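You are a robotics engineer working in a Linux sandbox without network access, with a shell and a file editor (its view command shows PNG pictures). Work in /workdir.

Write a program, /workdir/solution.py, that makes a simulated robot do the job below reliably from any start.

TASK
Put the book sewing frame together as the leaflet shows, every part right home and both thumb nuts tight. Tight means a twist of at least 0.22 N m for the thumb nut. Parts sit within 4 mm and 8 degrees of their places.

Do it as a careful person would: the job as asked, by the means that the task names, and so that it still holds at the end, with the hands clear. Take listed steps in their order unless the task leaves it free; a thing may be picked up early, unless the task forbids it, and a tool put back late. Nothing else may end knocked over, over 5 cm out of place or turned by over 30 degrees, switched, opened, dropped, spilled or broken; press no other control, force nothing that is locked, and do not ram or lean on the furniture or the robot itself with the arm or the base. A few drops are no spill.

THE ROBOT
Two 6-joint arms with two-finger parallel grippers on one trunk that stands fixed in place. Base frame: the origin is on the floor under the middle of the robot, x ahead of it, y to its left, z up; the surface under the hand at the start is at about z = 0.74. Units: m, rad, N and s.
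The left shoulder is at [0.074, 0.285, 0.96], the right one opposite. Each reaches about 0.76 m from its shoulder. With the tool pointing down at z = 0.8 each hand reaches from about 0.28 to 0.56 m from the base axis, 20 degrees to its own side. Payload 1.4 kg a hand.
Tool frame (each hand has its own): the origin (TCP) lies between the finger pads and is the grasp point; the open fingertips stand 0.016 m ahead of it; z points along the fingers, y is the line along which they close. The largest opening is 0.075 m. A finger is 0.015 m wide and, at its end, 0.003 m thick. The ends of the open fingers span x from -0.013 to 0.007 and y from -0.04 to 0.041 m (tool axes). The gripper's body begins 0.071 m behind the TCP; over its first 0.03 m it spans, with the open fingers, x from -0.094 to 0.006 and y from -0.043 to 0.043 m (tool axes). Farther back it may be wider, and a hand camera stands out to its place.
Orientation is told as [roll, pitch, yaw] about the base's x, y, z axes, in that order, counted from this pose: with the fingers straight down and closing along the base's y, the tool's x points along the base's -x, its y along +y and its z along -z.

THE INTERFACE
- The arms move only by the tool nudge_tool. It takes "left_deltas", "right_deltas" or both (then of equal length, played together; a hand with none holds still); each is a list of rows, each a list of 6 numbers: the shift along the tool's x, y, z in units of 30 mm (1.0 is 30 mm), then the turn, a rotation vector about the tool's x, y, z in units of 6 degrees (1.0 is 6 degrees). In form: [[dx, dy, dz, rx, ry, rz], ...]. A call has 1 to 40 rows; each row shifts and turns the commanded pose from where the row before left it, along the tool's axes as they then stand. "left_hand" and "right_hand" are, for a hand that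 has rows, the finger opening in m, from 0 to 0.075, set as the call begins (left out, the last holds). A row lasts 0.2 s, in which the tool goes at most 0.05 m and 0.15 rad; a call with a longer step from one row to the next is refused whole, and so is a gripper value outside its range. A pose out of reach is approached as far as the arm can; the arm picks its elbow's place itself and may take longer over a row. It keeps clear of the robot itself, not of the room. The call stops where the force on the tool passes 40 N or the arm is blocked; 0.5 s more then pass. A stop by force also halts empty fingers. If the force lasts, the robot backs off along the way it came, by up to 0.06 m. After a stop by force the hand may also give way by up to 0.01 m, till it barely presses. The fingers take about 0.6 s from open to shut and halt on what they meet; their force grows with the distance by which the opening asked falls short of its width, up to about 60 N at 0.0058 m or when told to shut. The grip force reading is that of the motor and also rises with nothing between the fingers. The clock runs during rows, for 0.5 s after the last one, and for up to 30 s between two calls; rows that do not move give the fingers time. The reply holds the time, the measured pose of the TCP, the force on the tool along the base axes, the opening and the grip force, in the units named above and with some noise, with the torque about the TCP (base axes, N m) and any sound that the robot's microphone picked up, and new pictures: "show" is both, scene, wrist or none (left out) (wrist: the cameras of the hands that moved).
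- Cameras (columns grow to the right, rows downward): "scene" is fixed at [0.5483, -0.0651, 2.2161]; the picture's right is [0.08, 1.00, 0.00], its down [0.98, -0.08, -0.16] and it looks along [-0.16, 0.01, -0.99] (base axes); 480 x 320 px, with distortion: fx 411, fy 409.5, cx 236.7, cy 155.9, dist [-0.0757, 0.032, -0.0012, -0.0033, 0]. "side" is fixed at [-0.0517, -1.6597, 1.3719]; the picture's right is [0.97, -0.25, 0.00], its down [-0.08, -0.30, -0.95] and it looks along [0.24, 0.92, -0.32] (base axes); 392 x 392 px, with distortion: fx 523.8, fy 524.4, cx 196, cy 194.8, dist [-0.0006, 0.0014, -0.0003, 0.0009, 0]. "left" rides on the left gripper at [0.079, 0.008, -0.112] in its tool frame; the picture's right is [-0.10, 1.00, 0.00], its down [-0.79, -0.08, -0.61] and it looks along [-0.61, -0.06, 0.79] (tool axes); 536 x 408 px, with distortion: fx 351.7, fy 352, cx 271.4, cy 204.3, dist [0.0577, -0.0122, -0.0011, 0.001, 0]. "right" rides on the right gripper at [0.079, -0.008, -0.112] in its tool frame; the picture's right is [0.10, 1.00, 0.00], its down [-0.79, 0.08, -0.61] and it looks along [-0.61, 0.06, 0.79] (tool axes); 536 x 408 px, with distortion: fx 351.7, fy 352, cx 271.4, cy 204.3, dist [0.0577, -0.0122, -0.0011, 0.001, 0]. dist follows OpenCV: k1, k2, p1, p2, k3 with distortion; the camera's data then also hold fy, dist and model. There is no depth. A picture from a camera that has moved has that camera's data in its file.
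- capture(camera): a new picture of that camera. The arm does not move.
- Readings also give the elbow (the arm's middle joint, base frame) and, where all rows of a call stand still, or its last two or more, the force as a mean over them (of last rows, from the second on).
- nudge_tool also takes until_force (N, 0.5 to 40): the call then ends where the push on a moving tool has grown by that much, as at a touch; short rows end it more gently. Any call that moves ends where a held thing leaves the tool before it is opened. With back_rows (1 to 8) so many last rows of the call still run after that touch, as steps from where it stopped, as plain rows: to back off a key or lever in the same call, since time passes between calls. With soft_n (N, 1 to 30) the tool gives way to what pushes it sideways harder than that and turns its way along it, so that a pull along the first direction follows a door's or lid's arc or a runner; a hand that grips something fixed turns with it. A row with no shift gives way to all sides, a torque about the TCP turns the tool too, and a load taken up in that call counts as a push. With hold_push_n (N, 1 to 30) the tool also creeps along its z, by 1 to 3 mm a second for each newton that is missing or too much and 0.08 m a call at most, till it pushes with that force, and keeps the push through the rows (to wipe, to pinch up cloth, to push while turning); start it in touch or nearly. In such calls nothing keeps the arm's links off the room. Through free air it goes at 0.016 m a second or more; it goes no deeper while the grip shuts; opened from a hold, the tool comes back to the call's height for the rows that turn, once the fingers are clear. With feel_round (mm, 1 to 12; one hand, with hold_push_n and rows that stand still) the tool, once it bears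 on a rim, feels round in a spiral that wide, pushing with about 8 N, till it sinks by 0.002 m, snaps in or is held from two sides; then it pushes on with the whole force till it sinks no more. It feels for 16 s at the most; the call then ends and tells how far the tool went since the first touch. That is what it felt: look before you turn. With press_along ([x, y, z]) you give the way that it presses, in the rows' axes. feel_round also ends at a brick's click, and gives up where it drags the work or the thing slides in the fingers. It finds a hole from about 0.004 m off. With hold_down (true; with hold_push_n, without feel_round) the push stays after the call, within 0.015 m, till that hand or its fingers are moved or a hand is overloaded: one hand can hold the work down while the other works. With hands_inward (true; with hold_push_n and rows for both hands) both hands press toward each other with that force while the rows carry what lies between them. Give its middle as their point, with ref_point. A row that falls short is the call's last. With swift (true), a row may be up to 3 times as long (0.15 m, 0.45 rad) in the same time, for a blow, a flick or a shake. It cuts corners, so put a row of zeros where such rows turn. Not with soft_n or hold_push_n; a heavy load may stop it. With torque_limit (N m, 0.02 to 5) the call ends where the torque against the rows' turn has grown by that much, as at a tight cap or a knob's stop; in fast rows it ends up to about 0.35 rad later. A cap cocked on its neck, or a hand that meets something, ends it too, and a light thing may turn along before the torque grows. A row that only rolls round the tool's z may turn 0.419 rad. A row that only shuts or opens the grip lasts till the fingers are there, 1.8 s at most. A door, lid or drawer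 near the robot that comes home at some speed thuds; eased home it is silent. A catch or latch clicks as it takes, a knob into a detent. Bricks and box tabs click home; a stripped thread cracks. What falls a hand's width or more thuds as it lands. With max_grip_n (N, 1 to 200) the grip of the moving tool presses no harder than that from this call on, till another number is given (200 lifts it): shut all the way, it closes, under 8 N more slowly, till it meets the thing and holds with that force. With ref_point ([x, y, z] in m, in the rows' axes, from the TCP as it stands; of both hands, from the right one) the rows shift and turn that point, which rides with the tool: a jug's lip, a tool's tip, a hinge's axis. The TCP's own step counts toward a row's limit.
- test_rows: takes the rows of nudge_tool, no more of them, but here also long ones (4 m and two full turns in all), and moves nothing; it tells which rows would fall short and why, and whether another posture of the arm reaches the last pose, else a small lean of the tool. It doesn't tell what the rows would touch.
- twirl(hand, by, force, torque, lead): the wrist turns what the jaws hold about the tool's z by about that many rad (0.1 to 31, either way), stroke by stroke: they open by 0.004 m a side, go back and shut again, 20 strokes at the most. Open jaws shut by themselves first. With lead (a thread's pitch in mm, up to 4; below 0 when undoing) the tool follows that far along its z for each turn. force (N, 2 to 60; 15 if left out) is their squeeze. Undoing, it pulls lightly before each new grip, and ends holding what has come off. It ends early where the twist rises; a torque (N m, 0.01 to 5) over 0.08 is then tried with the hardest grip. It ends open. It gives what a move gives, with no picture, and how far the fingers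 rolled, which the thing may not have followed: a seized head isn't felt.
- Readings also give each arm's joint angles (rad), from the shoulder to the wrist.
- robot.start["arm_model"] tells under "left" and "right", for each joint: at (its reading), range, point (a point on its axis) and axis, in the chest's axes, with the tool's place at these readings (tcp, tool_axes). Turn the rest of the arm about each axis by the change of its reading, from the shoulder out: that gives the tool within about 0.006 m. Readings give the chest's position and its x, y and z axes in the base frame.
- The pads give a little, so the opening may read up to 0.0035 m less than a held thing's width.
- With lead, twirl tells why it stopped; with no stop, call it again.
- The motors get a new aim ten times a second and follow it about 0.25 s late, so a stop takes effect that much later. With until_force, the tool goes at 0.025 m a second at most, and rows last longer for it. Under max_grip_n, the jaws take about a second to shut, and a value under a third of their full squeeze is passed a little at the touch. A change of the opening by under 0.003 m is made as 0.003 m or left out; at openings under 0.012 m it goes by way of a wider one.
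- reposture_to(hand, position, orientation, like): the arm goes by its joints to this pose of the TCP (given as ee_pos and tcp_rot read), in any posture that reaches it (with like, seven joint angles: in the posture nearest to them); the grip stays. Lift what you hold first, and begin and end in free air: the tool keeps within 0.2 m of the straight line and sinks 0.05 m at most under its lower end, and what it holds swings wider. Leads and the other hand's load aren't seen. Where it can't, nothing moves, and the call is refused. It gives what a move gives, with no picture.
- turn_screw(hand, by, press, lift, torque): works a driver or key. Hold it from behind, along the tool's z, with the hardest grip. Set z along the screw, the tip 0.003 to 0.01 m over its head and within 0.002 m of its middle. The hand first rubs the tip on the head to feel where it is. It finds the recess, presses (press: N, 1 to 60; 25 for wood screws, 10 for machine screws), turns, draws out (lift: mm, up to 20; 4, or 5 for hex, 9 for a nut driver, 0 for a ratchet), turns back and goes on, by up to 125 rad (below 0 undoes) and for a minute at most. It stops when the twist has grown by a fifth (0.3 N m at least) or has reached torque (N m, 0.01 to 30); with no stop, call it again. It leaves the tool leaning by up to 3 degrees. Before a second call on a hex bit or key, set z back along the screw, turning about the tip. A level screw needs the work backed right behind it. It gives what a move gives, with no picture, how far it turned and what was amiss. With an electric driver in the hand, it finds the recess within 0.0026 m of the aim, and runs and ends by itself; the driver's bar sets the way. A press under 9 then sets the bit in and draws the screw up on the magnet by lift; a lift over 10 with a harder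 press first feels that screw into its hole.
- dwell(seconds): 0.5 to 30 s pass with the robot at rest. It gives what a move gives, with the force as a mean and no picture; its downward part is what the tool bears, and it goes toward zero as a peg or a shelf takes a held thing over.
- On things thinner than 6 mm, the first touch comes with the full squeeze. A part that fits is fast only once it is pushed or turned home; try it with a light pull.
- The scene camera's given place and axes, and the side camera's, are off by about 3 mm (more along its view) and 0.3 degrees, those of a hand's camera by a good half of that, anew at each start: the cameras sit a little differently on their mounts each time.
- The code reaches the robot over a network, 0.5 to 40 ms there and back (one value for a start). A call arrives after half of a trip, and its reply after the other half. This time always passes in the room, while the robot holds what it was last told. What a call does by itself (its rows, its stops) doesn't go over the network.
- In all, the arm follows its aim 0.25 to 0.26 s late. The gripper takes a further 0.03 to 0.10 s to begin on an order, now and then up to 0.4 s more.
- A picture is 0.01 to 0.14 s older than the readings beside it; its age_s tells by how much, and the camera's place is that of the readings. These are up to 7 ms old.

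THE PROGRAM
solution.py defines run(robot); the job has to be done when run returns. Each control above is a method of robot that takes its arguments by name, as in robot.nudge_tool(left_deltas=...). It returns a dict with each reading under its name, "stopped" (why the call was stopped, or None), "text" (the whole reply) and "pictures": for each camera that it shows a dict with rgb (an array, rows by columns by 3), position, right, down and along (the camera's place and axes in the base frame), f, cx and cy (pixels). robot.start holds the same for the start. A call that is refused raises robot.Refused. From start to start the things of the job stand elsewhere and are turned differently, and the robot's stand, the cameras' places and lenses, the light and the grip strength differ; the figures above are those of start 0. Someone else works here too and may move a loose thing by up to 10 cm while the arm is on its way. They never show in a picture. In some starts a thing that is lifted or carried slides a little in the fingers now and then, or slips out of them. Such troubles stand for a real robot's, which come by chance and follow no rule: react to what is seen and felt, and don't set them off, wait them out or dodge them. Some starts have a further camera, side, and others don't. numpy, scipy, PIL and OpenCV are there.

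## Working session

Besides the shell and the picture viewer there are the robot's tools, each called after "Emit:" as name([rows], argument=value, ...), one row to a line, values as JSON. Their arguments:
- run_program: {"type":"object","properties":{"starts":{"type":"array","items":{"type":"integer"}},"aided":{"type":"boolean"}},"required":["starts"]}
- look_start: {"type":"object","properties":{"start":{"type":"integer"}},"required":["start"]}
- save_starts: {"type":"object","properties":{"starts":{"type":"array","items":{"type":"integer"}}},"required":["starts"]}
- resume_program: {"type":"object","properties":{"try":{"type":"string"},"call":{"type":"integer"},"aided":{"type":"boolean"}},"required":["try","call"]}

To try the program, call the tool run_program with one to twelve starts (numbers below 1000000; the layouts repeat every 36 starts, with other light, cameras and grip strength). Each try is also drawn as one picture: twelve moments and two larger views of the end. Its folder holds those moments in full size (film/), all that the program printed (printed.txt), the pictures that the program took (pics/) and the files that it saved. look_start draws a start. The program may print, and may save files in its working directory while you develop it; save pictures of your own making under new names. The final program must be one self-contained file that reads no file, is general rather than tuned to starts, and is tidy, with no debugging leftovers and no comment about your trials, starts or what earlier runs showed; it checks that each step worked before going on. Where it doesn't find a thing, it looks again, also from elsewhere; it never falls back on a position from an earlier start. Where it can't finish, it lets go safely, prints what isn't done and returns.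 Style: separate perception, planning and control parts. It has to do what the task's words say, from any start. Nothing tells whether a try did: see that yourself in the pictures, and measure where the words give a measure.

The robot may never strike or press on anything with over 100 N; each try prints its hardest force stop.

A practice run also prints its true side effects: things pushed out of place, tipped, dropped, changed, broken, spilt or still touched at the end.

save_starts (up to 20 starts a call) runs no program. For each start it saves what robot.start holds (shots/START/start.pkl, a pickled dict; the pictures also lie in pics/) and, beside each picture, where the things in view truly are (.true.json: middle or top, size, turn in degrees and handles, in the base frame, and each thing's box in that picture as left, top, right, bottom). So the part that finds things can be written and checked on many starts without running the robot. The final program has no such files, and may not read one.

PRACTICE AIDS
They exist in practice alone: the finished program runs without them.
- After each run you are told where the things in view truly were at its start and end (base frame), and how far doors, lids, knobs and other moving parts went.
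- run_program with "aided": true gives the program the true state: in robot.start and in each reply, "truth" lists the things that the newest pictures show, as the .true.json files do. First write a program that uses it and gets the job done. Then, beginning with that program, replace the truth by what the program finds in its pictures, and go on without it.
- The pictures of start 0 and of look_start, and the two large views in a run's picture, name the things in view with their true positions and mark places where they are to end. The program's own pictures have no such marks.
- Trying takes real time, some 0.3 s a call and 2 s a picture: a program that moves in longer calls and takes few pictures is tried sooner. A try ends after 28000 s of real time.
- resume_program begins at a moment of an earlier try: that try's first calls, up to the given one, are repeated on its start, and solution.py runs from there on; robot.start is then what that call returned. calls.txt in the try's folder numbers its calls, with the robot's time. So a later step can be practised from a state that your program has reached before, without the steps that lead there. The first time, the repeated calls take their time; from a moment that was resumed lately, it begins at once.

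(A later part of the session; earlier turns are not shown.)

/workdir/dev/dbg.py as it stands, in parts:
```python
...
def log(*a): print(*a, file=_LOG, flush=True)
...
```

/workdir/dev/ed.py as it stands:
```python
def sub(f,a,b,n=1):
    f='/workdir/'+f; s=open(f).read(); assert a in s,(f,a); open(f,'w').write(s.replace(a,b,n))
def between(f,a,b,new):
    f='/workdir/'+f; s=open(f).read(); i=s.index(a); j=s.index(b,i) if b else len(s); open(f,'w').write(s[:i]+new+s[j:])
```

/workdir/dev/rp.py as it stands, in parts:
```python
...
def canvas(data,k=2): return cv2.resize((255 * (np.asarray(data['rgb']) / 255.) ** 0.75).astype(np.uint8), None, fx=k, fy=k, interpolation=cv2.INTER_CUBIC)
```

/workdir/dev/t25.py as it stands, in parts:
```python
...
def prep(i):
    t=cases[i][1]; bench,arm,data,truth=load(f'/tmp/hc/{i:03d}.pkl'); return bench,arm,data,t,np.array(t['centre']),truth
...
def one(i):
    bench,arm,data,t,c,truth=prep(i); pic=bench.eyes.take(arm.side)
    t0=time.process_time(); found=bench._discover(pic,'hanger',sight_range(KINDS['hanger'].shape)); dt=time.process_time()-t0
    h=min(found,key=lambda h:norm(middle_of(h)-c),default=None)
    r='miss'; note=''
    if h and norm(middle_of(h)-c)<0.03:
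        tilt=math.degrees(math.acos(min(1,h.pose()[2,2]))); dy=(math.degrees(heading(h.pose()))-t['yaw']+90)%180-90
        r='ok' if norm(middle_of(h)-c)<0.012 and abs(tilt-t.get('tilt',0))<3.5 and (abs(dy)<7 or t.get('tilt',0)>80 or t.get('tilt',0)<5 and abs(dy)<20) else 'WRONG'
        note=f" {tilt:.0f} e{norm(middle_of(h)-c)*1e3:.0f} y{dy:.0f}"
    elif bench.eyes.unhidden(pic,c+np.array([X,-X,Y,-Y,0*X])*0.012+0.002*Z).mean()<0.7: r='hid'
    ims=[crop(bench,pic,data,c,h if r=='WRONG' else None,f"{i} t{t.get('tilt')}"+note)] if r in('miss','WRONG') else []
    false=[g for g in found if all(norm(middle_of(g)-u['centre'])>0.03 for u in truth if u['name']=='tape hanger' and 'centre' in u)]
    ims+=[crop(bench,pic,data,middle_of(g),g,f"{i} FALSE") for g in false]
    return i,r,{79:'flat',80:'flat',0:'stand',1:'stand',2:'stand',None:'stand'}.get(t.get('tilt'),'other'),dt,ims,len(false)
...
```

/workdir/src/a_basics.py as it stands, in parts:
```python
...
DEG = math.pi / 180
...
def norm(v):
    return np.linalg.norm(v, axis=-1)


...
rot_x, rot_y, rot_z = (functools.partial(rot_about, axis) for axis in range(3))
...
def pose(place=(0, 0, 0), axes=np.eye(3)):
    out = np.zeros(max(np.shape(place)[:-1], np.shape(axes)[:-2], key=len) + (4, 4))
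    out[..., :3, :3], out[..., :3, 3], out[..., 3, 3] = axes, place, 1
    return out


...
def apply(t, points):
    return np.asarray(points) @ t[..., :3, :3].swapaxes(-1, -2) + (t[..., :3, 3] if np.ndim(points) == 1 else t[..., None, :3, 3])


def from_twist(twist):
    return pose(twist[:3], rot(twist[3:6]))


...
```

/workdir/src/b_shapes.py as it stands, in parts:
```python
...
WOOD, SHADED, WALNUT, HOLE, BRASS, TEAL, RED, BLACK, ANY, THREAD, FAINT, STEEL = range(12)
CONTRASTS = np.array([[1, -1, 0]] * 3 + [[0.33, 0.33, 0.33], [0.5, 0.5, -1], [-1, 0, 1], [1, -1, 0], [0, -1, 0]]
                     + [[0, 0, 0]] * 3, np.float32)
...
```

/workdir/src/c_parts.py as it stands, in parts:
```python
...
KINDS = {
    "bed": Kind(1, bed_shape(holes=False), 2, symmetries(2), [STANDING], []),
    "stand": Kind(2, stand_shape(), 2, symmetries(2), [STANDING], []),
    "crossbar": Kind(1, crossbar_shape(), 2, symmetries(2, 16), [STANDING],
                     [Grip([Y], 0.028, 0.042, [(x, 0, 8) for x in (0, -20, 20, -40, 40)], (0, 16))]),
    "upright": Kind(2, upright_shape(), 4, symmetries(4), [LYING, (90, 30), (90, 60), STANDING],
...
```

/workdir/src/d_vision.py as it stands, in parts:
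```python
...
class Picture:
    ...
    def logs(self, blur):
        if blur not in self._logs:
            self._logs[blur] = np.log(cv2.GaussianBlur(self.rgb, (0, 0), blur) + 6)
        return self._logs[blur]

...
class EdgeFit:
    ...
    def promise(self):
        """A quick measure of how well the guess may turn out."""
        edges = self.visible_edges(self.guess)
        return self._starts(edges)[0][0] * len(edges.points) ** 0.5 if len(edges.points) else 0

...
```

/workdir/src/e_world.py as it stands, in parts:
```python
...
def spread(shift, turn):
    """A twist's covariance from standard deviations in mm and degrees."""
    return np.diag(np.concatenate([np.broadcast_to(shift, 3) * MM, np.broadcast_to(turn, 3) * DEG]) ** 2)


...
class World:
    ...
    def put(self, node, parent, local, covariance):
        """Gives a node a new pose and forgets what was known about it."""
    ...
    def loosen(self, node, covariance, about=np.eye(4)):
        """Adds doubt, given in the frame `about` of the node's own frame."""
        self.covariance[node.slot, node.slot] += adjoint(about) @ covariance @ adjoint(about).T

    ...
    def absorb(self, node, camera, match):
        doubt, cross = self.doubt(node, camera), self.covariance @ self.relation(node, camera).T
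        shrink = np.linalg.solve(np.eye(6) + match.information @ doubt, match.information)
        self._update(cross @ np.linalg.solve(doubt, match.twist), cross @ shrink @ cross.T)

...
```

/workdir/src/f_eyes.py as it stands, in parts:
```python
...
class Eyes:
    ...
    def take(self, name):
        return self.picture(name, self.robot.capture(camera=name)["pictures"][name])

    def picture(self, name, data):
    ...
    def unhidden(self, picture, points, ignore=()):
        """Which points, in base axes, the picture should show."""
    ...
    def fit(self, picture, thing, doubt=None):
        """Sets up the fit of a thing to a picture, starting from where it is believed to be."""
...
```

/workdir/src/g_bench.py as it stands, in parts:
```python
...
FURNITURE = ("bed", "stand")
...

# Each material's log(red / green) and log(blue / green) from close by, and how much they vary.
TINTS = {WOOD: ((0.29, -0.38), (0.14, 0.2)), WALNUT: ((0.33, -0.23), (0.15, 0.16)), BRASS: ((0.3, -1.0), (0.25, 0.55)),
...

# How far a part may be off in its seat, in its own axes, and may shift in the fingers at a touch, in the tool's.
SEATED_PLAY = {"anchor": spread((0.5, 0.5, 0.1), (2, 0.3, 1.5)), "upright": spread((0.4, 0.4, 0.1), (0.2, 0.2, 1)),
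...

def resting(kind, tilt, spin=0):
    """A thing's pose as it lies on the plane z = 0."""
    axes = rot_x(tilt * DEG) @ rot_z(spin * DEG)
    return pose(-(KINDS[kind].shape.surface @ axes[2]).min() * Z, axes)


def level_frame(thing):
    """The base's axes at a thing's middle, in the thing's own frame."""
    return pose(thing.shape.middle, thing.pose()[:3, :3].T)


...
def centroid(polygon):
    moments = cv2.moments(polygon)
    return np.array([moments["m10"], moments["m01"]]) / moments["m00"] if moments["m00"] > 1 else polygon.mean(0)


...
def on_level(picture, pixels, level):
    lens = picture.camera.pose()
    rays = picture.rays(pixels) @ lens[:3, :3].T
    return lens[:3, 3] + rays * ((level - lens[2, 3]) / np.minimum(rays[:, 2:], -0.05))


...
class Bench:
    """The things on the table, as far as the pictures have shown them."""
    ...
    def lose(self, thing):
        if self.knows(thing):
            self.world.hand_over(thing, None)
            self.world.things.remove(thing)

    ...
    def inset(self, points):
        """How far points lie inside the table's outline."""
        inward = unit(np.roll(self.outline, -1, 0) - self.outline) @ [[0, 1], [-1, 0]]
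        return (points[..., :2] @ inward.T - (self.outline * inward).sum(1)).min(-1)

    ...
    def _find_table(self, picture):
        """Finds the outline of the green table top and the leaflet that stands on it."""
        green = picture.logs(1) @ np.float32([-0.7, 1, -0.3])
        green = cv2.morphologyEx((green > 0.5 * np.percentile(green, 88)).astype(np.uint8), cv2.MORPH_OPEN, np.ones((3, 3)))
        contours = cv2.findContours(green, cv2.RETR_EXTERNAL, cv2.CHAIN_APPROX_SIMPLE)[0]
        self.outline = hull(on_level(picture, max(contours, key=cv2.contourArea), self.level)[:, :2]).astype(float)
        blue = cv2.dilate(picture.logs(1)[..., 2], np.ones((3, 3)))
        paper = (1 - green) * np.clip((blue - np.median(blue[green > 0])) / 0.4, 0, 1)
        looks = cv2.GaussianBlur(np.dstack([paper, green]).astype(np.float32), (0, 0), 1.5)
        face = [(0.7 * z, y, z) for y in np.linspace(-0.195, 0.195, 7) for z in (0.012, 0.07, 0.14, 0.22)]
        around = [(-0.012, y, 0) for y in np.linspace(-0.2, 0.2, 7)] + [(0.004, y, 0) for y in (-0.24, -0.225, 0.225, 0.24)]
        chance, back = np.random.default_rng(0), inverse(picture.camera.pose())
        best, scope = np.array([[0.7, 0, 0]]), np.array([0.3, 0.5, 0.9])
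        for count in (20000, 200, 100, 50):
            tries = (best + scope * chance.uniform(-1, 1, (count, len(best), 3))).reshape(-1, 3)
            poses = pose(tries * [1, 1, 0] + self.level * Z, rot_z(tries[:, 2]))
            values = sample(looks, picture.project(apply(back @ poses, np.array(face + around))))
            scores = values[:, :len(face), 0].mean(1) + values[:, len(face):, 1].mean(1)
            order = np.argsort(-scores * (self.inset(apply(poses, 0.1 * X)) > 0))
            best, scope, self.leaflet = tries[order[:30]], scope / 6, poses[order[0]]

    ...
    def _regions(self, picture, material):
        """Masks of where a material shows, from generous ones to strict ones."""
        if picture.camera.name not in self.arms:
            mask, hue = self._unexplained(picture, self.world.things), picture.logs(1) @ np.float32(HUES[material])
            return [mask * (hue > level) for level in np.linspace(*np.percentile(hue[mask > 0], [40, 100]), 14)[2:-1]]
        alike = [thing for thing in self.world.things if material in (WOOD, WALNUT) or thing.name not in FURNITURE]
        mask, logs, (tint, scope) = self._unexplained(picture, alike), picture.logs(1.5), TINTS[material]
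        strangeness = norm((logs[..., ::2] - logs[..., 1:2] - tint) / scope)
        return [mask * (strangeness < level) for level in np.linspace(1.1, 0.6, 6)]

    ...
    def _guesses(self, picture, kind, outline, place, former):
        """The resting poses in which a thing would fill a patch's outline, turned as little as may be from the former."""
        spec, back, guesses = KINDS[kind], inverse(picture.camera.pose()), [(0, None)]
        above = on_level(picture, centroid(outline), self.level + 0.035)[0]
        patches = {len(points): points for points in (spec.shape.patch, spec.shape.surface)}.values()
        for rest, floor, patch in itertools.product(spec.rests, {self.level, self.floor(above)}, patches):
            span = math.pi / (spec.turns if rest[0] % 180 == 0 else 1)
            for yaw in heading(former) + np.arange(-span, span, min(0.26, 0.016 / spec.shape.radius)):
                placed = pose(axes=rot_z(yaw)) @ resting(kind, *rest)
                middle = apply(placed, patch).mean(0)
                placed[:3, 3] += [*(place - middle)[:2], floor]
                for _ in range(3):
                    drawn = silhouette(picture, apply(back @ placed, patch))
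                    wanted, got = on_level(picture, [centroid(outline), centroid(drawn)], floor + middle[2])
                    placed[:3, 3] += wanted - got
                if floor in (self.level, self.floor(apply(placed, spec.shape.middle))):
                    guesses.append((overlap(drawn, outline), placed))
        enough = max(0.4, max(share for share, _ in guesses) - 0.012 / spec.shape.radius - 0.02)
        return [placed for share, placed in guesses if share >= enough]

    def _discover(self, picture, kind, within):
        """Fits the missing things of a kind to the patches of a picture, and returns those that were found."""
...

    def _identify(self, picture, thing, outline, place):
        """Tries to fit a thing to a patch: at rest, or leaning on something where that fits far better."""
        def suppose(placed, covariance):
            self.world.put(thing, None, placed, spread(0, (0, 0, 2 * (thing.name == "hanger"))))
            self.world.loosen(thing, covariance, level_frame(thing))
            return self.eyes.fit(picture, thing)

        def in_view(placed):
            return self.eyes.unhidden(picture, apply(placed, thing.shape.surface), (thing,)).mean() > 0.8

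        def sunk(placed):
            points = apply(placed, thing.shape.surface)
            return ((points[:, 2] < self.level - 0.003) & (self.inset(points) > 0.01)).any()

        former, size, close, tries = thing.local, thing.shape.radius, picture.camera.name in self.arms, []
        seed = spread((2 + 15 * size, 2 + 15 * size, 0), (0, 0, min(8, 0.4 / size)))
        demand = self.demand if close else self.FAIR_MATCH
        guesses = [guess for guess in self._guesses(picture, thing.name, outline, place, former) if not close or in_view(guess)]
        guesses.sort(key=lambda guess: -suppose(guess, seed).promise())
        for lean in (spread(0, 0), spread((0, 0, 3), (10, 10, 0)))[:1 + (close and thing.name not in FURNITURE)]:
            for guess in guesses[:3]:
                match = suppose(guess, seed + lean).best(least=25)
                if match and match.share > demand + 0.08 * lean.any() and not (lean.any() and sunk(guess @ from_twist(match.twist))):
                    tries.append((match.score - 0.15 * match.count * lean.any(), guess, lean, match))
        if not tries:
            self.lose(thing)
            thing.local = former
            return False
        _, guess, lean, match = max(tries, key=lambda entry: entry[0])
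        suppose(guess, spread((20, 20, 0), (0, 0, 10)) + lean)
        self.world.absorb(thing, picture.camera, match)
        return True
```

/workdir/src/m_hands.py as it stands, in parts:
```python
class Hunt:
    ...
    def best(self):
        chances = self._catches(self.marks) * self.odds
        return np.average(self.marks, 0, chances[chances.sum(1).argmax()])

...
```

```bash
cd /workdir; cat src/m_hands.py src/l_fitting.py
```

```text
class Hunt:
    """Where a hole may truly be, as a shift along x and y and a turn against where it is believed to be."""

    CATCH = 0.8 * MM

    def __init__(self, span, sight):
        draws = np.random.default_rng(0).standard_t(4, (500, 4)).clip(-5, 5)
        shifts, turns = draws[:, :2] * 0.55 * MM + draws[:, 2:3] * sight[:2], draws[:, 3] * (0.004 + 0.25 * MM / max(span, 0.007))
        self.marks, self.odds = np.column_stack([shifts, turns]), np.ones(len(draws))
        self.scale = np.array([1, 1, span + min(span, 0.008)])

    def _catches(self, tried):
        return np.exp(-(norm((tried[..., None, :] - self.marks) * self.scale) / self.CATCH) ** 3)

    def best(self):
        chances = self._catches(self.marks) * self.odds
        return np.average(self.marks, 0, chances[chances.sum(1).argmax()])

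    def rule_out(self, tried):
        self.odds = self.odds ** 0.9 * (1 - 0.85 * self._catches(tried))


class Hands:
    """What the arms can do. One of them works while the other is parked or looks on."""

    HOVER = 0.004

    def __init__(self, bench):
        self.bench, self.world, self.arms = bench, bench.world, list(bench.arms.values())

    # --- Moving and looking ---

    def planner(self, arm, opening=None, alone=False):
        load = arm.held and (arm.held.shape, arm.held.local)
        bodies = bodies_of(self.bench, (arm.held,)) + ([] if alone else other_arm_bodies(self.bench, arm))
        return Planner(arm, self.bench.level, bodies, opening or arm.opening, None if opening else load, reserve=0.005)

    def travel(self, arm, q):
        path = self.planner(arm).route(q) if np.isfinite(q).all() else None
        if path is None:
            raise Setback(f"there is no free way for the {arm.side} arm")
        arm.follow(path, still=2)

    def park(self, arm):
        parked = PARKED * [SIDES[arm.side], 1, 1, 1, 1, 1]
        arm.bound_for = None
        if way_length(arm.q, parked) > 0.05:
            self.travel(arm, parked)

    def go(self, arm, tool, opening=None):
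        """Takes a hand to a pose; its fingers go to an opening at whichever end leaves them the narrower on the way."""
        for other in self.arms:
            if other is not arm:
                self.park(other)
        if opening and opening < arm.opening - 0.003 and self.planner(arm, opening).clearance(arm.q[None])[0] > 0.004:
            arm.grip(opening, still=1)
        arm.bound_for = self.planner(arm).joints(tool)
        self.travel(arm, arm.bound_for)
        if opening and abs(opening - arm.opening) > 0.003:
            arm.grip(opening, still=2)
        arm.synchronise()

    def view(self, point, distance, earlier, arms=None, slants=FROM_ABOVE):
        """Looks at a point from a place that is not among the earlier ones, and adds that place to them."""
        arm, tool = plan_view(self.bench, point, distance, arms or [arm for arm in self.arms if not arm.held], earlier, slants)
        if arm is None:
            return {}
        self.go(arm, tool, WIDEST)
        earlier.append(self.bench.eyes.cameras[arm.side].pose()[:3, 3])
        return self.bench.look(arm)

    # --- Taking and letting go ---

    @staticmethod
    def centre(arm, tool, between=1.5 * MM):
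        """Settles a hand at a pose, within a tolerance along the line between its fingers."""
        tolerance = np.array([1.5 * MM, between, 1.5 * MM] + [2.5 * DEG] * 3)
        arm.settle(tool, np.zeros(3), adjoint(pose(axes=tool[:3, :3].T)) / tolerance[:, None])

    def reach_for(self, part, transfer):
        """Brings the open fingers round a part."""
        def tool(back):
            return part.pose() @ transfer.grasp @ pose(-back * Z)

        arm, opening, planned = transfer.arm, transfer.grip.opening, tool(0)
        self.go(arm, tool(APPROACH), opening)
        if not self.bench.look(arm).get(part):
            raise Missing(part)
        if norm(twist_between(planned, tool(0)) * [1, 1, 1, 0.05, 0.05, 0.05]) > 0.012:
            raise Setback(f"the {part.name} lies otherwise than it seemed")
        arm.line(tool(0.02))
        if self.bench.look(arm).get(part) is False:
            raise Missing(part)
        arm.line(tool(0.002), 0.006)
        self.centre(arm, tool(0.0005), 0.7 * MM)
        shallow = apply(inverse(transfer.grasp), np.array(transfer.grip.holds) * MM)[:, 2].min() > 0.011
        if shallow and middle_of(part)[2] - self.bench.floor(middle_of(part)) < 0.0085:
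            arm.dip(arm.tool()[:3, 3], 0.004)

    def squeeze(self, arm, grip, force=200):
        arm.grip(0, max_grip_n=force)
        if not arm.spans(grip):
            arm.grip(0)
        if not arm.spans(grip):
            self.back_off(arm, grip)
            raise Setback("the fingers missed their part")

    def back_off(self, arm, grip):
        arm.held = None
        arm.grip(None, still=0)
        arm.grip(max(grip.opening, min(arm.opening + 0.008, WIDEST)))
        for shift in (-0.025 * arm.tool()[:3, 2], 0.02 * Z, -0.012 * arm.tool()[:3, 2]):
            if np.isfinite(self.planner(arm).joints(pose(shift) @ arm.tool())).all():
                return arm.line(pose(shift) @ arm.tool())

    def grasp(self, part, transfer):
        self.reach_for(part, transfer)
        self.squeeze(transfer.arm, transfer.grip)
        self.bench.take_up(part, transfer.arm, transfer.grip)

    def pick(self, part, transfer):
        self.grasp(part, transfer)
        transfer.arm.line(pose(LIFT * Z) @ transfer.arm.tool(), 0.006, still=2, learn=False)
        self.check_hold(transfer.arm)

    def check_hold(self, arm):
        if not arm.spans(arm.hold):
            raise Setback(f"the {arm.held.name} slipped")
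        return self.bench.look(arm)

    def put_down(self, arm, goal):
        part = arm.held
        self.go(arm, pose(0.02 * Z) @ goal @ inverse(part.local))
        self.check_hold(arm)
        arm.line(pose(0.003 * Z) @ goal @ inverse(part.local), 0.006)
        arm.line(pose(-0.002 * Z) @ goal @ inverse(part.local), 0.003, learn=False)
        self.world.put(part, None, pose((part.pose() - goal)[:3, 3] * [1, 1, 0]) @ goal, 0)
        self.world.loosen(part, spread((2, 2, 0), (0, 0, min(5, 0.2 / part.shape.radius))), level_frame(part))
        self.back_off(arm, arm.hold)
        may_have_turned = arm.hold.stretch is None or abs(goal[2, 0]) > 0.3
        if may_have_turned:
            self.bench.lose(part)
        if may_have_turned or not self.bench.look(arm).get(part):
            if not self.view(middle_of(part), 0.2 + 0.7 * part.shape.radius, [], [arm]).get(part):
                raise Missing(part)

    # --- Fitting ---

    def insert(self, arm, base, seat_pose, depth):
        """Slides the held part down into or onto its seat, given in the frame of the base, and leaves it there."""
        part, ways = arm.held, seat_pose @ KINDS[arm.held.name].symmetries
        fitting = Fitting(arm, base, nearest(ways, inverse(base.pose()) @ part.pose()), depth)
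        if not fitting.well_in():
            planner = self.planner(arm, arm.hold.opening, alone=True)
            cost, _, goal = plan_placing(planner, inverse(part.local)[None], np.zeros(1), base.pose() @ ways, depth)
            if np.isinf(cost):
                raise Awkward(f"the {part.name} cannot be fitted as it is held")
            fitting = Fitting(arm, base, inverse(base.pose()) @ goal, depth)
            self.go(arm, fitting.tool(depth + OVERHEAD))
            if self.check_hold(arm).get(self.bench.bed) is False:
                raise Missing(self.bench.bed)
            arm.line(fitting.tool(depth + self.HOVER + 0.003), 0.006, still=2)
            self.check_hold(arm)
            self.find_way_in(fitting)
        self.slide_home(fitting)
        left = max(fitting.height(), 0) / 2
        placed = inverse(base.pose()) @ pose(left * Z) @ fitting.seat()
        self.world.put(part, base, placed, SEATED_PLAY[part.name] + spread((0, 0, left / MM), 0))
        self.back_off(arm, arm.hold)
        self.check_seat(fitting)

    def call_onlooker(self, fitting):
        """Brings the other hand's camera to a new place from which it sees the held part and its way in."""
        part, others = fitting.part, [arm for arm in self.arms if arm is not fitting.arm]
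        slants = FROM_THE_SIDE if part.name in ("collar", "crossbar", "nut") else ASLANT
        arm, tool = plan_view(self.bench, fitting.foot() + 0.015 * Z, 0.19 + 0.45 * part.shape.radius, others,
                              fitting.viewpoints, slants, PAST_THE_FINGERS)
        if arm is not None:
            arm.grip(WIDEST, still=0)
            self.travel(arm, self.planner(arm).joints(tool))
            fitting.onlooker = arm
            fitting.viewpoints.append(self.bench.eyes.cameras[arm.side].pose()[:3, 3])
            self.world.loosen(part, spread((1, 0, 1), 0), inverse(part.local))
            self.world.loosen(part, spread(0, (0, 0, 4 * (len(fitting.arm.hold.lines) > 1))))
            self.inspect(fitting)

    def inspect(self, fitting):
        """Looks at a held part and its seat, either of which may have given way at a touch."""
        self.world.loosen(fitting.part, IN_HAND_PLAY, inverse(fitting.part.local))
        self.world.loosen(fitting.part, spread(0, (0, 0, 0.7 * (len(fitting.arm.hold.lines) > 1))))
        self.bench.sway((fitting.base, fitting.base.parent or fitting.base), 0.2)
        if fitting.onlooker:
            self.bench.look(fitting.onlooker)
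        self.check_hold(fitting.arm)

    def find_way_in(self, fitting):
        """Hunts for the way in: first alone, if the hand's own camera sees enough, and then with the other looking on."""
        for dips in (2, 7, 7)[fitting.part.name in ("upright", "hanger"):]:
            if dips > 2:
                self.call_onlooker(fitting)
            sight = unit(fitting.foot() - self.bench.eyes.cameras[fitting.arm.side].pose()[:3, 3])
            hunt = Hunt(fitting.span, sight * (0.3 if fitting.onlooker else 0.9) * MM)
            if any(self.try_way_in(fitting, hunt) for _ in range(dips)):
                return
        fitting.arm.line(fitting.tool(fitting.depth + OVERHEAD))
        raise Awkward(f"the {fitting.part.name} does not go in")

    def try_way_in(self, fitting, hunt):
        """Lines the part up just above its way in and dips it. Tells whether it went in rather than onto the rim."""
        arm, depth, mark = fitting.arm, fitting.depth, hunt.best()
        for _ in range(6):
            if arm.settle(*fitting.hover(self.HOVER, mark), tries=1):
                break
        tried = fitting.landing()
        arm.dip(fitting.foot(), fitting.height() - depth + 0.007)
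        if fitting.height() < depth - 0.003:
            self.inspect(fitting)
            if fitting.height() < depth - 0.0025:
                return True
        hunt.rule_out(tried)
        arm.dip(fitting.foot(), min(fitting.height() - depth, 0) - self.HOVER - 0.002)
        self.inspect(fitting)
        return False

    def slide_home(self, fitting):
        """Lowers a part that has entered as far as the fingers have room, and presses it there."""
        arm, part = fitting.arm, fitting.part
        planner, heights = self.planner(arm, arm.hold.opening), np.arange(9) * MM
        gaps_left = planner.clearance(np.nan_to_num(arm.linkage.joints(np.array([fitting.tool(h) for h in heights]))))
        end = heights[np.argmax(gaps_left >= min(0.001, gaps_left.max()))]
        self.world.loosen(part, spread((0.5, 0.5, 0), 0))
        self.world.constrain(part, fitting.base, np.eye(6)[:2], twist_between(part.pose(), fitting.seat())[:2], 0.6 * MM)
        push = 0
        while push <= 12:
            before = fitting.height()
            step = max(end, before - 0.016)
            push = max(push, 2 * (step == 0))
            arm.line(fitting.tool(step), 0.005, learn=False, extra=arm.offset_for(fitting.foot(), -push * Z))
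            if fitting.height() < end + 0.002:
                self.inspect(fitting)
                if fitting.height() < end + 0.002:
                    return
            push += 3 if fitting.height() > before - 0.002 else 0.1
        if not fitting.well_in():
            arm.line(fitting.tool(fitting.depth + OVERHEAD), learn=False)
            raise Setback(f"the {part.name} sticks on its way in")

    def check_seat(self, fitting):
        """Makes sure that a part is right home: from where the hand has let it go or, if need be, from the side."""
        part, base, earlier, sightings = fitting.part, fitting.base, [], []
        for doubt in (2, 4, 6):
            self.world.loosen(part, spread((0, 0, doubt), 0))
            distance = 0.2 + 0.5 * part.shape.radius
            seen = self.view(middle_of(part), distance, earlier, slants=ASLANT) if sightings else self.bench.look(fitting.arm)
            sightings.append(seen.get(part))
            if seen.get(part) and fitting.height() + self.world.doubt(part, base)[2, 2] ** 0.5 < 0.0032:
                break
        else:
            if False in sightings[1:] and True not in sightings:
                raise Missing(part)
            if True in sightings and fitting.height() > 0.003:
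                raise Setback(f"the {part.name} is not right home")
        self.world.constrain(part, base, np.eye(6)[2], twist_between(part.local, fitting.local)[2], 0.1 * MM)

    def drag(self, anchor, transfer, target):
        """Slides the bed to a pose by an anchor that sits in it."""
        arm, grip, bed, step = transfer.arm, transfer.grip, self.bench.bed, 0.012
        self.reach_for(anchor, transfer)
        self.squeeze(arm, grip)
        start, placed = arm.tool(), bed.pose()
        way = (target @ inverse(placed) @ start - start)[:3, 3]
        turn = heading(target @ inverse(placed))

        def along(distance):
            return pose(unit(way) * distance) @ turned_about(start[:3, 3], rot_z(turn * distance / norm(way))) @ start

        def done():
            return (arm.tool() - start)[:3, 3] @ unit(way)

        pull, trim = 3.0, np.zeros(6)
        try:
            for _ in range(round(norm(way) / step) + 12):
                before = done()
                if before > norm(way) - 0.005 or not arm.spans(grip):
                    break
                trim = np.clip(trim + 0.4 * (arm.joints(along(before)) - arm.q), -0.06, 0.06)
                extra = trim + arm.offset_for(arm.tool()[:3, 3], pull * unit(way) - 2 * Z)
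                arm.follow([arm.joints(along(before + share * step)) for share in (0.5, 1)], 0, extra, learn=False)
                pull = np.clip(pull + 1.5 * (1 - (done() - before) / step), 0, 18)
        finally:
            moved = pose((arm.tool() - start)[:3, 3] * [1, 1, 0]) @ turned_about(start[:3, 3], rot_z(heading(arm.tool() @ inverse(start))))
            self.world.put(bed, None, moved @ placed, spread((5, 5, 0), (0, 0, 4)))
            self.back_off(arm, grip)
        if not self.bench.look(arm).get(bed):
            raise Missing(bed)

    # --- Screwing ---

    def screw(self, nut, upright, arm, grasp, headings):
        """Runs a nut down its stud, stroke by stroke with a grip so light that it slips at the end, and tightens it."""
        def tools(angles, rise=0.004):
            return pose(apply(upright.pose(), (NUT_TIGHT + rise) * Z), rot_z(angles)) @ grasp

        def height():
            self.bench.sway((upright.parent,), 0.15)
            self.world.loosen(nut, spread((0.1, 0.1, 1), (0, 0, 15)))
            self.bench.look(arm)
            return apply(nut.local, nut.shape.middle)[2] - nut.shape.middle[2] - NUT_TIGHT

        self.go(arm, tools(headings[0]) @ pose(-0.02 * Z), NUT_GRIP.opening)
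        height()
        arm.line(tools(headings[0]), 0.006)
        stroke, felt = headings[0] - headings[-1], []
        while len(felt) * stroke < 2 * NUT_TURNS:
            arm.synchronise()
            left = height()
            heavy = not felt or felt[-1] > min(0.16, np.median(felt) + 0.05) or len(felt) * stroke > NUT_TURNS
            if left < 0.0035 and heavy and self.nip_up(arm, nut, tools(headings[0], 0.001)):
                return self.back_off(arm, NUT_GRIP)
            rise = np.clip(left, 0.002, 0.006)
            self.centre(arm, tools(headings[0], rise))
            self.squeeze(arm, NUT_GRIP, 8)
            arm.follow([arm.joints(tool) for tool in tools(headings[1:], rise)], learn=False)
            felt.append(arm.twist())
            arm.grip(NUT_GRIP.opening)
            arm.follow([arm.joints(tool) for tool in tools(headings[-2::-1], rise + 0.002)], still=0)
        raise Setback("a thumb nut does not come down")

    def nip_up(self, arm, nut, tool):
        """Turns a nut by small steps in a hard grip, if it has come down. Tells whether it is tight."""
        def turn(start, steps):
            arm.follow([arm.joints(turned_about(middle_of(nut), rot_z(-0.02 * steps)) @ start)], still=2, learn=False)
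            return arm.twist()

        self.centre(arm, tool)
        idle = np.median([turn(tool, steps) for steps in range(2, 6)][1:])
        self.squeeze(arm, NUT_GRIP)
        start, twists = arm.tool(), [0]
        while len(twists) < 6 or max(twists) > 0.014 * len(twists):
            twists.append(turn(start, len(twists)) - max(idle, 0))
            if np.mean(twists[-2:]) > NUT_TORQUE or sum(twist > 0.8 * NUT_TORQUE for twist in twists) > 6:
                return True
        arm.grip(NUT_GRIP.opening)
        return False


class Fitting:
    """A held part on its way to its seat, which is given in the frame of a base and lies a depth below the way in."""

    def __init__(self, arm, base, local, depth):
        self.arm, self.part, self.base, self.local, self.depth = arm, arm.held, base, local, depth
        self.onlooker, self.viewpoints = None, []
        surface = self.part.shape.surface
        self.span = 0 if KINDS[self.part.name].turns > 4 else min(surface[surface[:, 2] < 0.01, 0].max(), POSTS[1] * MM)
        self.sole = Z * (0 if self.seat()[2, 2] > 0 else surface[:, 2].max())

    def seat(self):
        return self.base.pose() @ self.local

    def foot(self):
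        return apply(self.part.pose(), self.sole)

    def height(self):
        """How far the part's higher end stands above its place."""
        ends = self.sole + np.outer((-1, 1), X) * self.span
        return (apply(self.part.pose(), ends) - apply(self.seat(), ends))[:, 2].max()

    def well_in(self):
        beside = norm((self.foot() - apply(self.seat(), self.sole))[:2])
        return beside < 0.006 and self.height() < max(self.depth / 2, self.depth - 0.006)

    def tool(self, height):
        return pose(height * Z) @ self.seat() @ inverse(self.part.local)

    def _slant(self):
        """The foot's twist for each metre that a dip raises it."""
        effect = self.arm.effects(self.foot())[:, 1]
        return effect / effect[2]

    def landing(self):
        """The shift and the turn against the seat with which a dip from here comes to the way in."""
        off = np.concatenate([self.foot() - apply(self.seat(), self.sole), rot_vector(self.part.pose() @ inverse(self.seat()))])
        return (off - self._slant() * (off[2] - self.depth))[[0, 1, 5]]

    def hover(self, above, mark):
        """The tool pose, point and weights for settling where a dip will land with this shift and turn."""
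        slant, sole = self._slant(), apply(self.seat(), self.sole)
        off = np.array([mark[0], mark[1], self.depth, 0, 0, mark[2]]) + above * slant
        tool = pose(off[:3]) @ turned_about(sole, rot(off[3:])) @ self.seat() @ inverse(self.part.local)
        shear = np.eye(6)
        shear[:, 2] -= slant * [1, 1, 0, 1, 1, 1]
        tolerance = [0.5 * MM, 0.5 * MM, 2.2 * MM, 0.03, 1.5 * MM / max(self.span, 0.05), 0.5 * MM / max(self.span, 0.02) if self.span else 0.1]
        weights = adjoint(pose(axes=self.seat()[:3, :3].T)) @ shear / np.array(tolerance)[:, None]
        return tool, apply(self.part.local, self.sole), weights
```

```bash
cd /workdir; cat > /tmp/e1.py <<'EOF'
from ed import *
f='src/g_bench.py'
between(f,"# Each material's log(red / green)","# How far a part may be off in its seat",'''# Each material's log(red / green), log(blue / green) and log(green) against the table's, and how much they vary.
TINTS = {WOOD: ((0.5, -0.15, 0), (0.14, 0.2, 9)), WALNUT: ((0.54, 0, 0), (0.15, 0.16, 9)),
         BRASS: ((0.5, -0.77, 0), (0.25, 0.55, 9)), TEAL: ((-0.16, 0.28, 0), (0.2, 0.14, 9)),
         RED: ((1.06, 0.11, 0), (0.38, 0.2, 9)), BLACK: ((0.25, 0.23, -1.1), (0.16, 0.16, 0.85))}
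GREEN = np.float32([-0.7, 1, -0.3])

''')
sub(f,'picture.logs(1) @ np.float32([-0.7, 1, -0.3])','picture.logs(1) @ GREEN')
sub(f,'''        strangeness = norm((logs[..., ::2] - logs[..., 1:2] - tint) / scope)
''','''        tints, green = logs @ np.float32([[1, 0, 0], [-1, -1, 1], [0, 1, 0]]), logs @ GREEN
        table = np.median(tints[green >= min(0.12, green.max())], 0)
        strangeness = norm((tints - table - tint) / scope)
''')
sub(f,'''def level_frame(thing):''','''def rolled(placed, spins):
    """The poses of a hanger that lies at the same place with its blade rolled up by each of these angles in degrees."""
    floor = apply(placed, KINDS["hanger"].shape.surface)[:, 2].min()
    under = pose([*placed[:2, 3], floor], rot_z(math.atan2(placed[0, 2], -placed[1, 2])))
    return [under @ resting("hanger", 76.8 + abs(rot_z(spin * DEG)[0]) @ [2.3, 9.3, 0], spin) for spin in spins]


def level_frame(thing):''')
sub(f,'''        above = on_level(picture, centroid(outline), self.level + 0.035)[0]
        patches = {len(points): points for points in (spec.shape.patch, spec.shape.surface)}.values()
        for rest, floor, patch in itertools.product(spec.rests, {self.level, self.floor(above)}, patches):
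''','''        above, patch = on_level(picture, centroid(outline), self.level + 0.035)[0], spec.shape.patch
        for rest, floor in itertools.product(spec.rests, {self.level, self.floor(above)}):
''')
between(f,'    def _identify(',None,'''    def _identify(self, picture, thing, outline, place):
        """Tries to fit a thing to a patch: at rest, or leaning on something where that fits far better."""
        def suppose(placed, covariance):
            self.world.put(thing, None, placed, spread(0, (0, 0, hanger * (2 + 5 * on_edge(placed)))))
            self.world.loosen(thing, covariance, level_frame(thing))
            return self.eyes.fit(picture, thing)

        def on_edge(placed):
            return hanger and abs(placed[2, 0]) > 0.2

        def in_view(placed):
            return self.eyes.unhidden(picture, apply(placed, thing.shape.surface), (thing,)).mean() > 0.8

        def sunk(placed):
            points = apply(placed, thing.shape.surface)
            return ((points[:, 2] < self.level - 0.003) & (self.inset(points) > 0.01)).any()

        def attempt(guess, lean=spread(0, 0)):
            match = suppose(guess, seed + lean).best(least=25)
            if match and not (lean.any() and sunk(guess @ from_twist(match.twist))):
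                share = match.share - 0.1 * lean.any()
                tries.append(Attempt((share - 0.2 - ODD * on_edge(guess)) * match.count ** 0.3, share, guess, lean, match))
                tries.sort(key=lambda entry: -entry.merit)

        former, size, close, tries = thing.local, thing.shape.radius, picture.camera.name in self.arms, []
        seed, hanger = spread((2 + 15 * size, 2 + 15 * size, 0), (0, 0, min(8, 0.4 / size))), thing.name == "hanger"
        guesses = [guess for guess in self._guesses(picture, thing.name, outline, place, former) if not close or in_view(guess)]
        for guess in sorted(guesses, key=lambda guess: -suppose(guess, seed).promise())[:4]:
            attempt(guess)
        lying = [entry.guess @ from_twist(entry.match.twist) for entry in tries if hanger and abs(entry.guess[2, 2]) < 0.5]
        for guess in rolled(lying[0], (0, 25, 45, 65, 90, 115, 135, 155)) if lying else ():
            attempt(guess)
        for entry in tries[:3] if close and thing.name not in FURNITURE else ():
            attempt(entry.guess, spread((0, 0, 3), (10, 10, 0)))
        if not tries or tries[0].share < (self.demand if close else self.FAIR_MATCH):
            self.lose(thing)
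            thing.local = former
            return False
        suppose(tries[0].guess, spread((20, 20, 0), (0, 0, 10)) + tries[0].lean)
        self.world.absorb(thing, picture.camera, tries[0].match)
        return True

''')
sub(f,'''

def resting(kind''','''
Attempt = namedtuple("Attempt", "merit share guess lean match")
ODD = 0.07


def resting(kind''')
EOF
PYTHONPATH=dev python /tmp/e1.py; sed -i "s/note=f\" {tilt:.0f} e/note=f\" {tilt:.0f} s{math.degrees(math.asin(h.pose()[2,0])):.0f} e/; s/ y{dy:.0f}\"/\"/; s/abs(tilt-t.get('tilt',0))<3.5/abs(tilt-t.get('tilt',0))<2.5/" dev/t25.py; time OMP_NUM_THREADS=1 python dev/t25.py 1
```

```text
[(('flat', 'WRONG'), 9), (('flat', 'hid'), 6), (('flat', 'miss'), 9), (('flat', 'ok'), 202), (('other', 'WRONG'), 5), (('other', 'hid'), 5), (('other', 'miss'), 2), (('other', 'ok'), 75), (('stand', 'miss'), 2), (('stand', 'ok'), 1)] false 2 cpu 2.78
real	7m31.556s
user	14m38.759s
sys	0m1.054s
```

View /workdir/v/a.png

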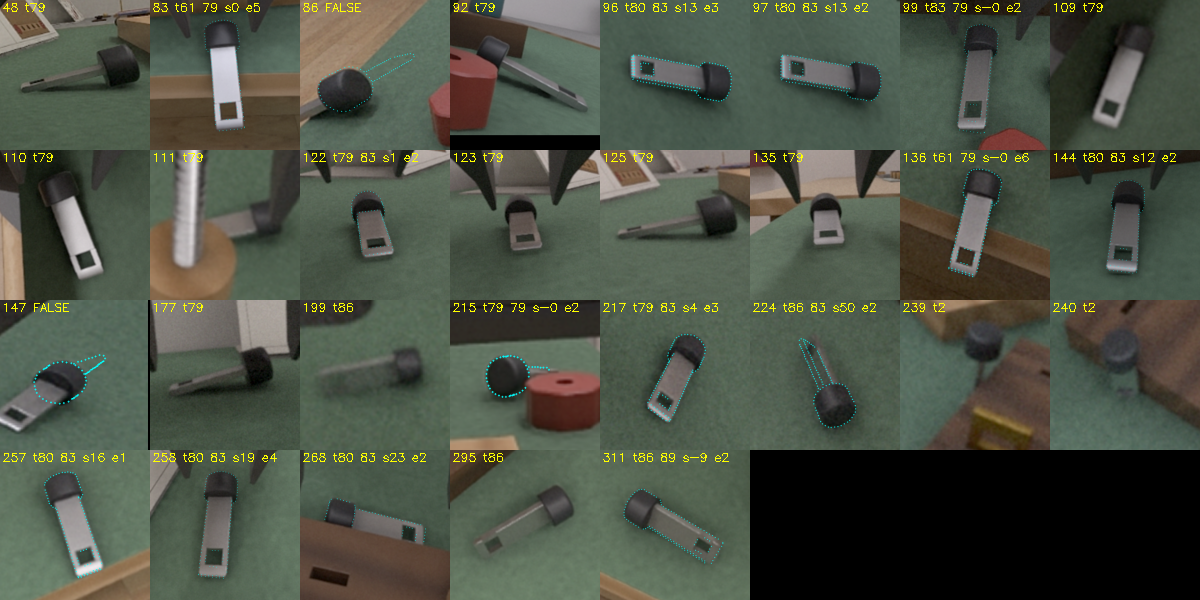

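```bash
cd /workdir; cat > /tmp/e1.py <<'EOF'
from ed import *
sub('src/b_shapes.py','[1, -1, 0], [0, -1, 0]]','[1, -1, 0], [-1, -0.5, 0.5]]')
sub('src/g_bench.py','(0, 25, 45, 65, 90, 115, 135, 155)','(0, 18, 42, 66, 90, 114, 138, 162)')
sub('src/g_bench.py','(2 + 5 * on_edge(placed))','(3 + 4 * on_edge(placed))')
EOF
PYTHONPATH=dev python /tmp/e1.py
cat > dev/t26.py <<'EOF'
import sys; L=[int(a) for a in sys.argv[1:]]; sys.argv=sys.argv[:1]; __name__='x'
exec(open('/workdir/dev/t25.py').read())
out=[]; on=[False]; ims=[]
_i=Bench._identify
def ident(s,p,th,o,pl):
    out.append(f"\n   | blob {cv2.contourArea(o):.0f} at {np.round((pl-c)*1e3)}"); r=_i(s,p,th,o,pl); out.append(str(r)); return r
Bench._identify=ident
_g=Bench._guesses
def g(s,*a): r=_g(s,*a); out.append(f"g{len(r)}"); return r
Bench._guesses=g
_A=Attempt
def Attempt(*a):
    e=_A(*a); T=e.guess@from_twist(e.match.twist); out.append(f"t{math.degrees(math.acos(np.clip(T[2,2],-1,1))):.0f}{'L'*bool(e.lean.any())}e{min(norm(apply(T,0.028*Z)-u['centre']) for u in truth if u['name']=='tape hanger' and 'centre' in u)*1e3:.0f}:{e.match.share:.2f}/{e.match.count}"); return e
for i in L:
    bench,arm,data,t,c,truth=prep(i); out.clear(); pic=bench.eyes.take(arm.side); im=canvas(data,1)
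    for r in bench._regions(pic,BLACK)[::4]: cv2.drawContours(im,cv2.findContours(r,cv2.RETR_LIST,cv2.CHAIN_APPROX_SIMPLE)[0],-1,(255,255,0))
    ims.append(im); bench._discover(pic,'hanger',0.46); print(i,t.get('tilt'),*out)
ims+=[ims[0]*0]*(len(ims)%2); cv2.imwrite('/workdir/v/a.png',np.vstack([np.hstack(ims[k:k+2]) for k in range(0,len(ims),2)])[...,::-1])
EOF
OMP_NUM_THREADS=1 python dev/t26.py 86 147 239 240
```

```text
86 79 
   | blob 795 at [-127.   53.    3.] g63 t79e21:0.39/74 t79e28:0.45/77 t86e25:0.46/83 t79e12:0.31/65 t79e29:0.46/77 t82e32:0.88/41 t85e29:0.52/83 t86e30:0.52/83 t86e30:0.51/103 t86e34:0.67/66 t85e31:0.41/93 t82e30:0.44/83 t81Le32:0.85/41 t84Le32:0.64/70 True 
   | blob 1012 at [ 3. 21.  3.] g63 t79e1:0.92/85 t79e1:0.92/85 t79e1:0.92/85 t79e1:0.92/85 t79e1:0.92/85 t82e2:0.91/88 t85e2:0.65/90 t86e2:0.55/112 t85e3:0.47/108 t86e3:0.66/116 t85e2:0.62/90 t82e2:0.91/88 t80Le3:0.93/85 t79Le3:0.93/85 t79Le3:0.93/85 True
147 79 
   | blob 162 at [172. 105.   3.] g27 t79e41:0.52/70 t79e31:0.29/73 t79e33:0.31/72 t79e18:0.21/77 t79e41:0.53/69 t82e41:0.49/71 t85e42:0.69/53 t86e42:0.40/80 t86e43:0.43/79 t87e44:0.65/65 t85e42:0.62/70 t82e42:0.48/77 t93Le42:0.79/41 t93Le42:0.60/66 True 
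   | blob 214 at [-16.  12.   3.] g35 t85e4:0.69/74 t79e1:0.95/65 t78e5:0.45/81 t180e29:0.35/57 t79e1:0.95/64 t81e1:0.92/67 t85e2:0.65/72 t86e2:0.64/75 t87e2:0.71/73 t86e2:0.71/69 t85e2:0.74/65 t82e1:0.88/69 t79Le2:0.96/65 t78Le2:0.96/72 t79Le1:0.96/64 True
239 2 
   | blob 260 at [ 39.  50. -18.] g63 t87e77:0.42/97 t86e76:0.42/108 t85e73:0.39/97 t79e75:0.45/82 t79e76:0.42/73 t82e76:0.41/81 t85e77:0.40/84 t86e77:0.42/101 t86e76:0.43/99 t86e75:0.39/82 t84e74:0.44/81 t81e74:0.42/79 False 
   | blob 288 at [-107.  -22.  -18.] g63 t87e2:0.55/79 t79e2:0.78/68 t79e4:0.44/77 t79e22:0.34/80 t79e2:0.82/69 t82e2:0.80/69 t85e3:0.61/70 t86e2:0.65/72 t86e3:0.64/71 t86e2:0.62/73 t83e2:0.64/76 t81e2:0.81/67 t80Le2:0.83/68 t80Le2:0.85/67 True
240 2 
   | blob 364 at [ 8. -2. 10.] g115 t0e2:0.68/79 t86e30:0.37/85 t0e2:0.56/77 t79e28:0.39/94 t79e28:0.36/95 t82e29:0.34/94 t85e30:0.35/109 t86e30:0.36/85 t86e30:0.37/85 t86e30:0.32/109 t84e30:0.45/87 t81e29:0.35/94 t7Le5:0.68/61 t6Le5:0.62/74 t62Le24:0.55/82 True 
   | blob 440 at [ 24.  -5. -18.] g115 False
```

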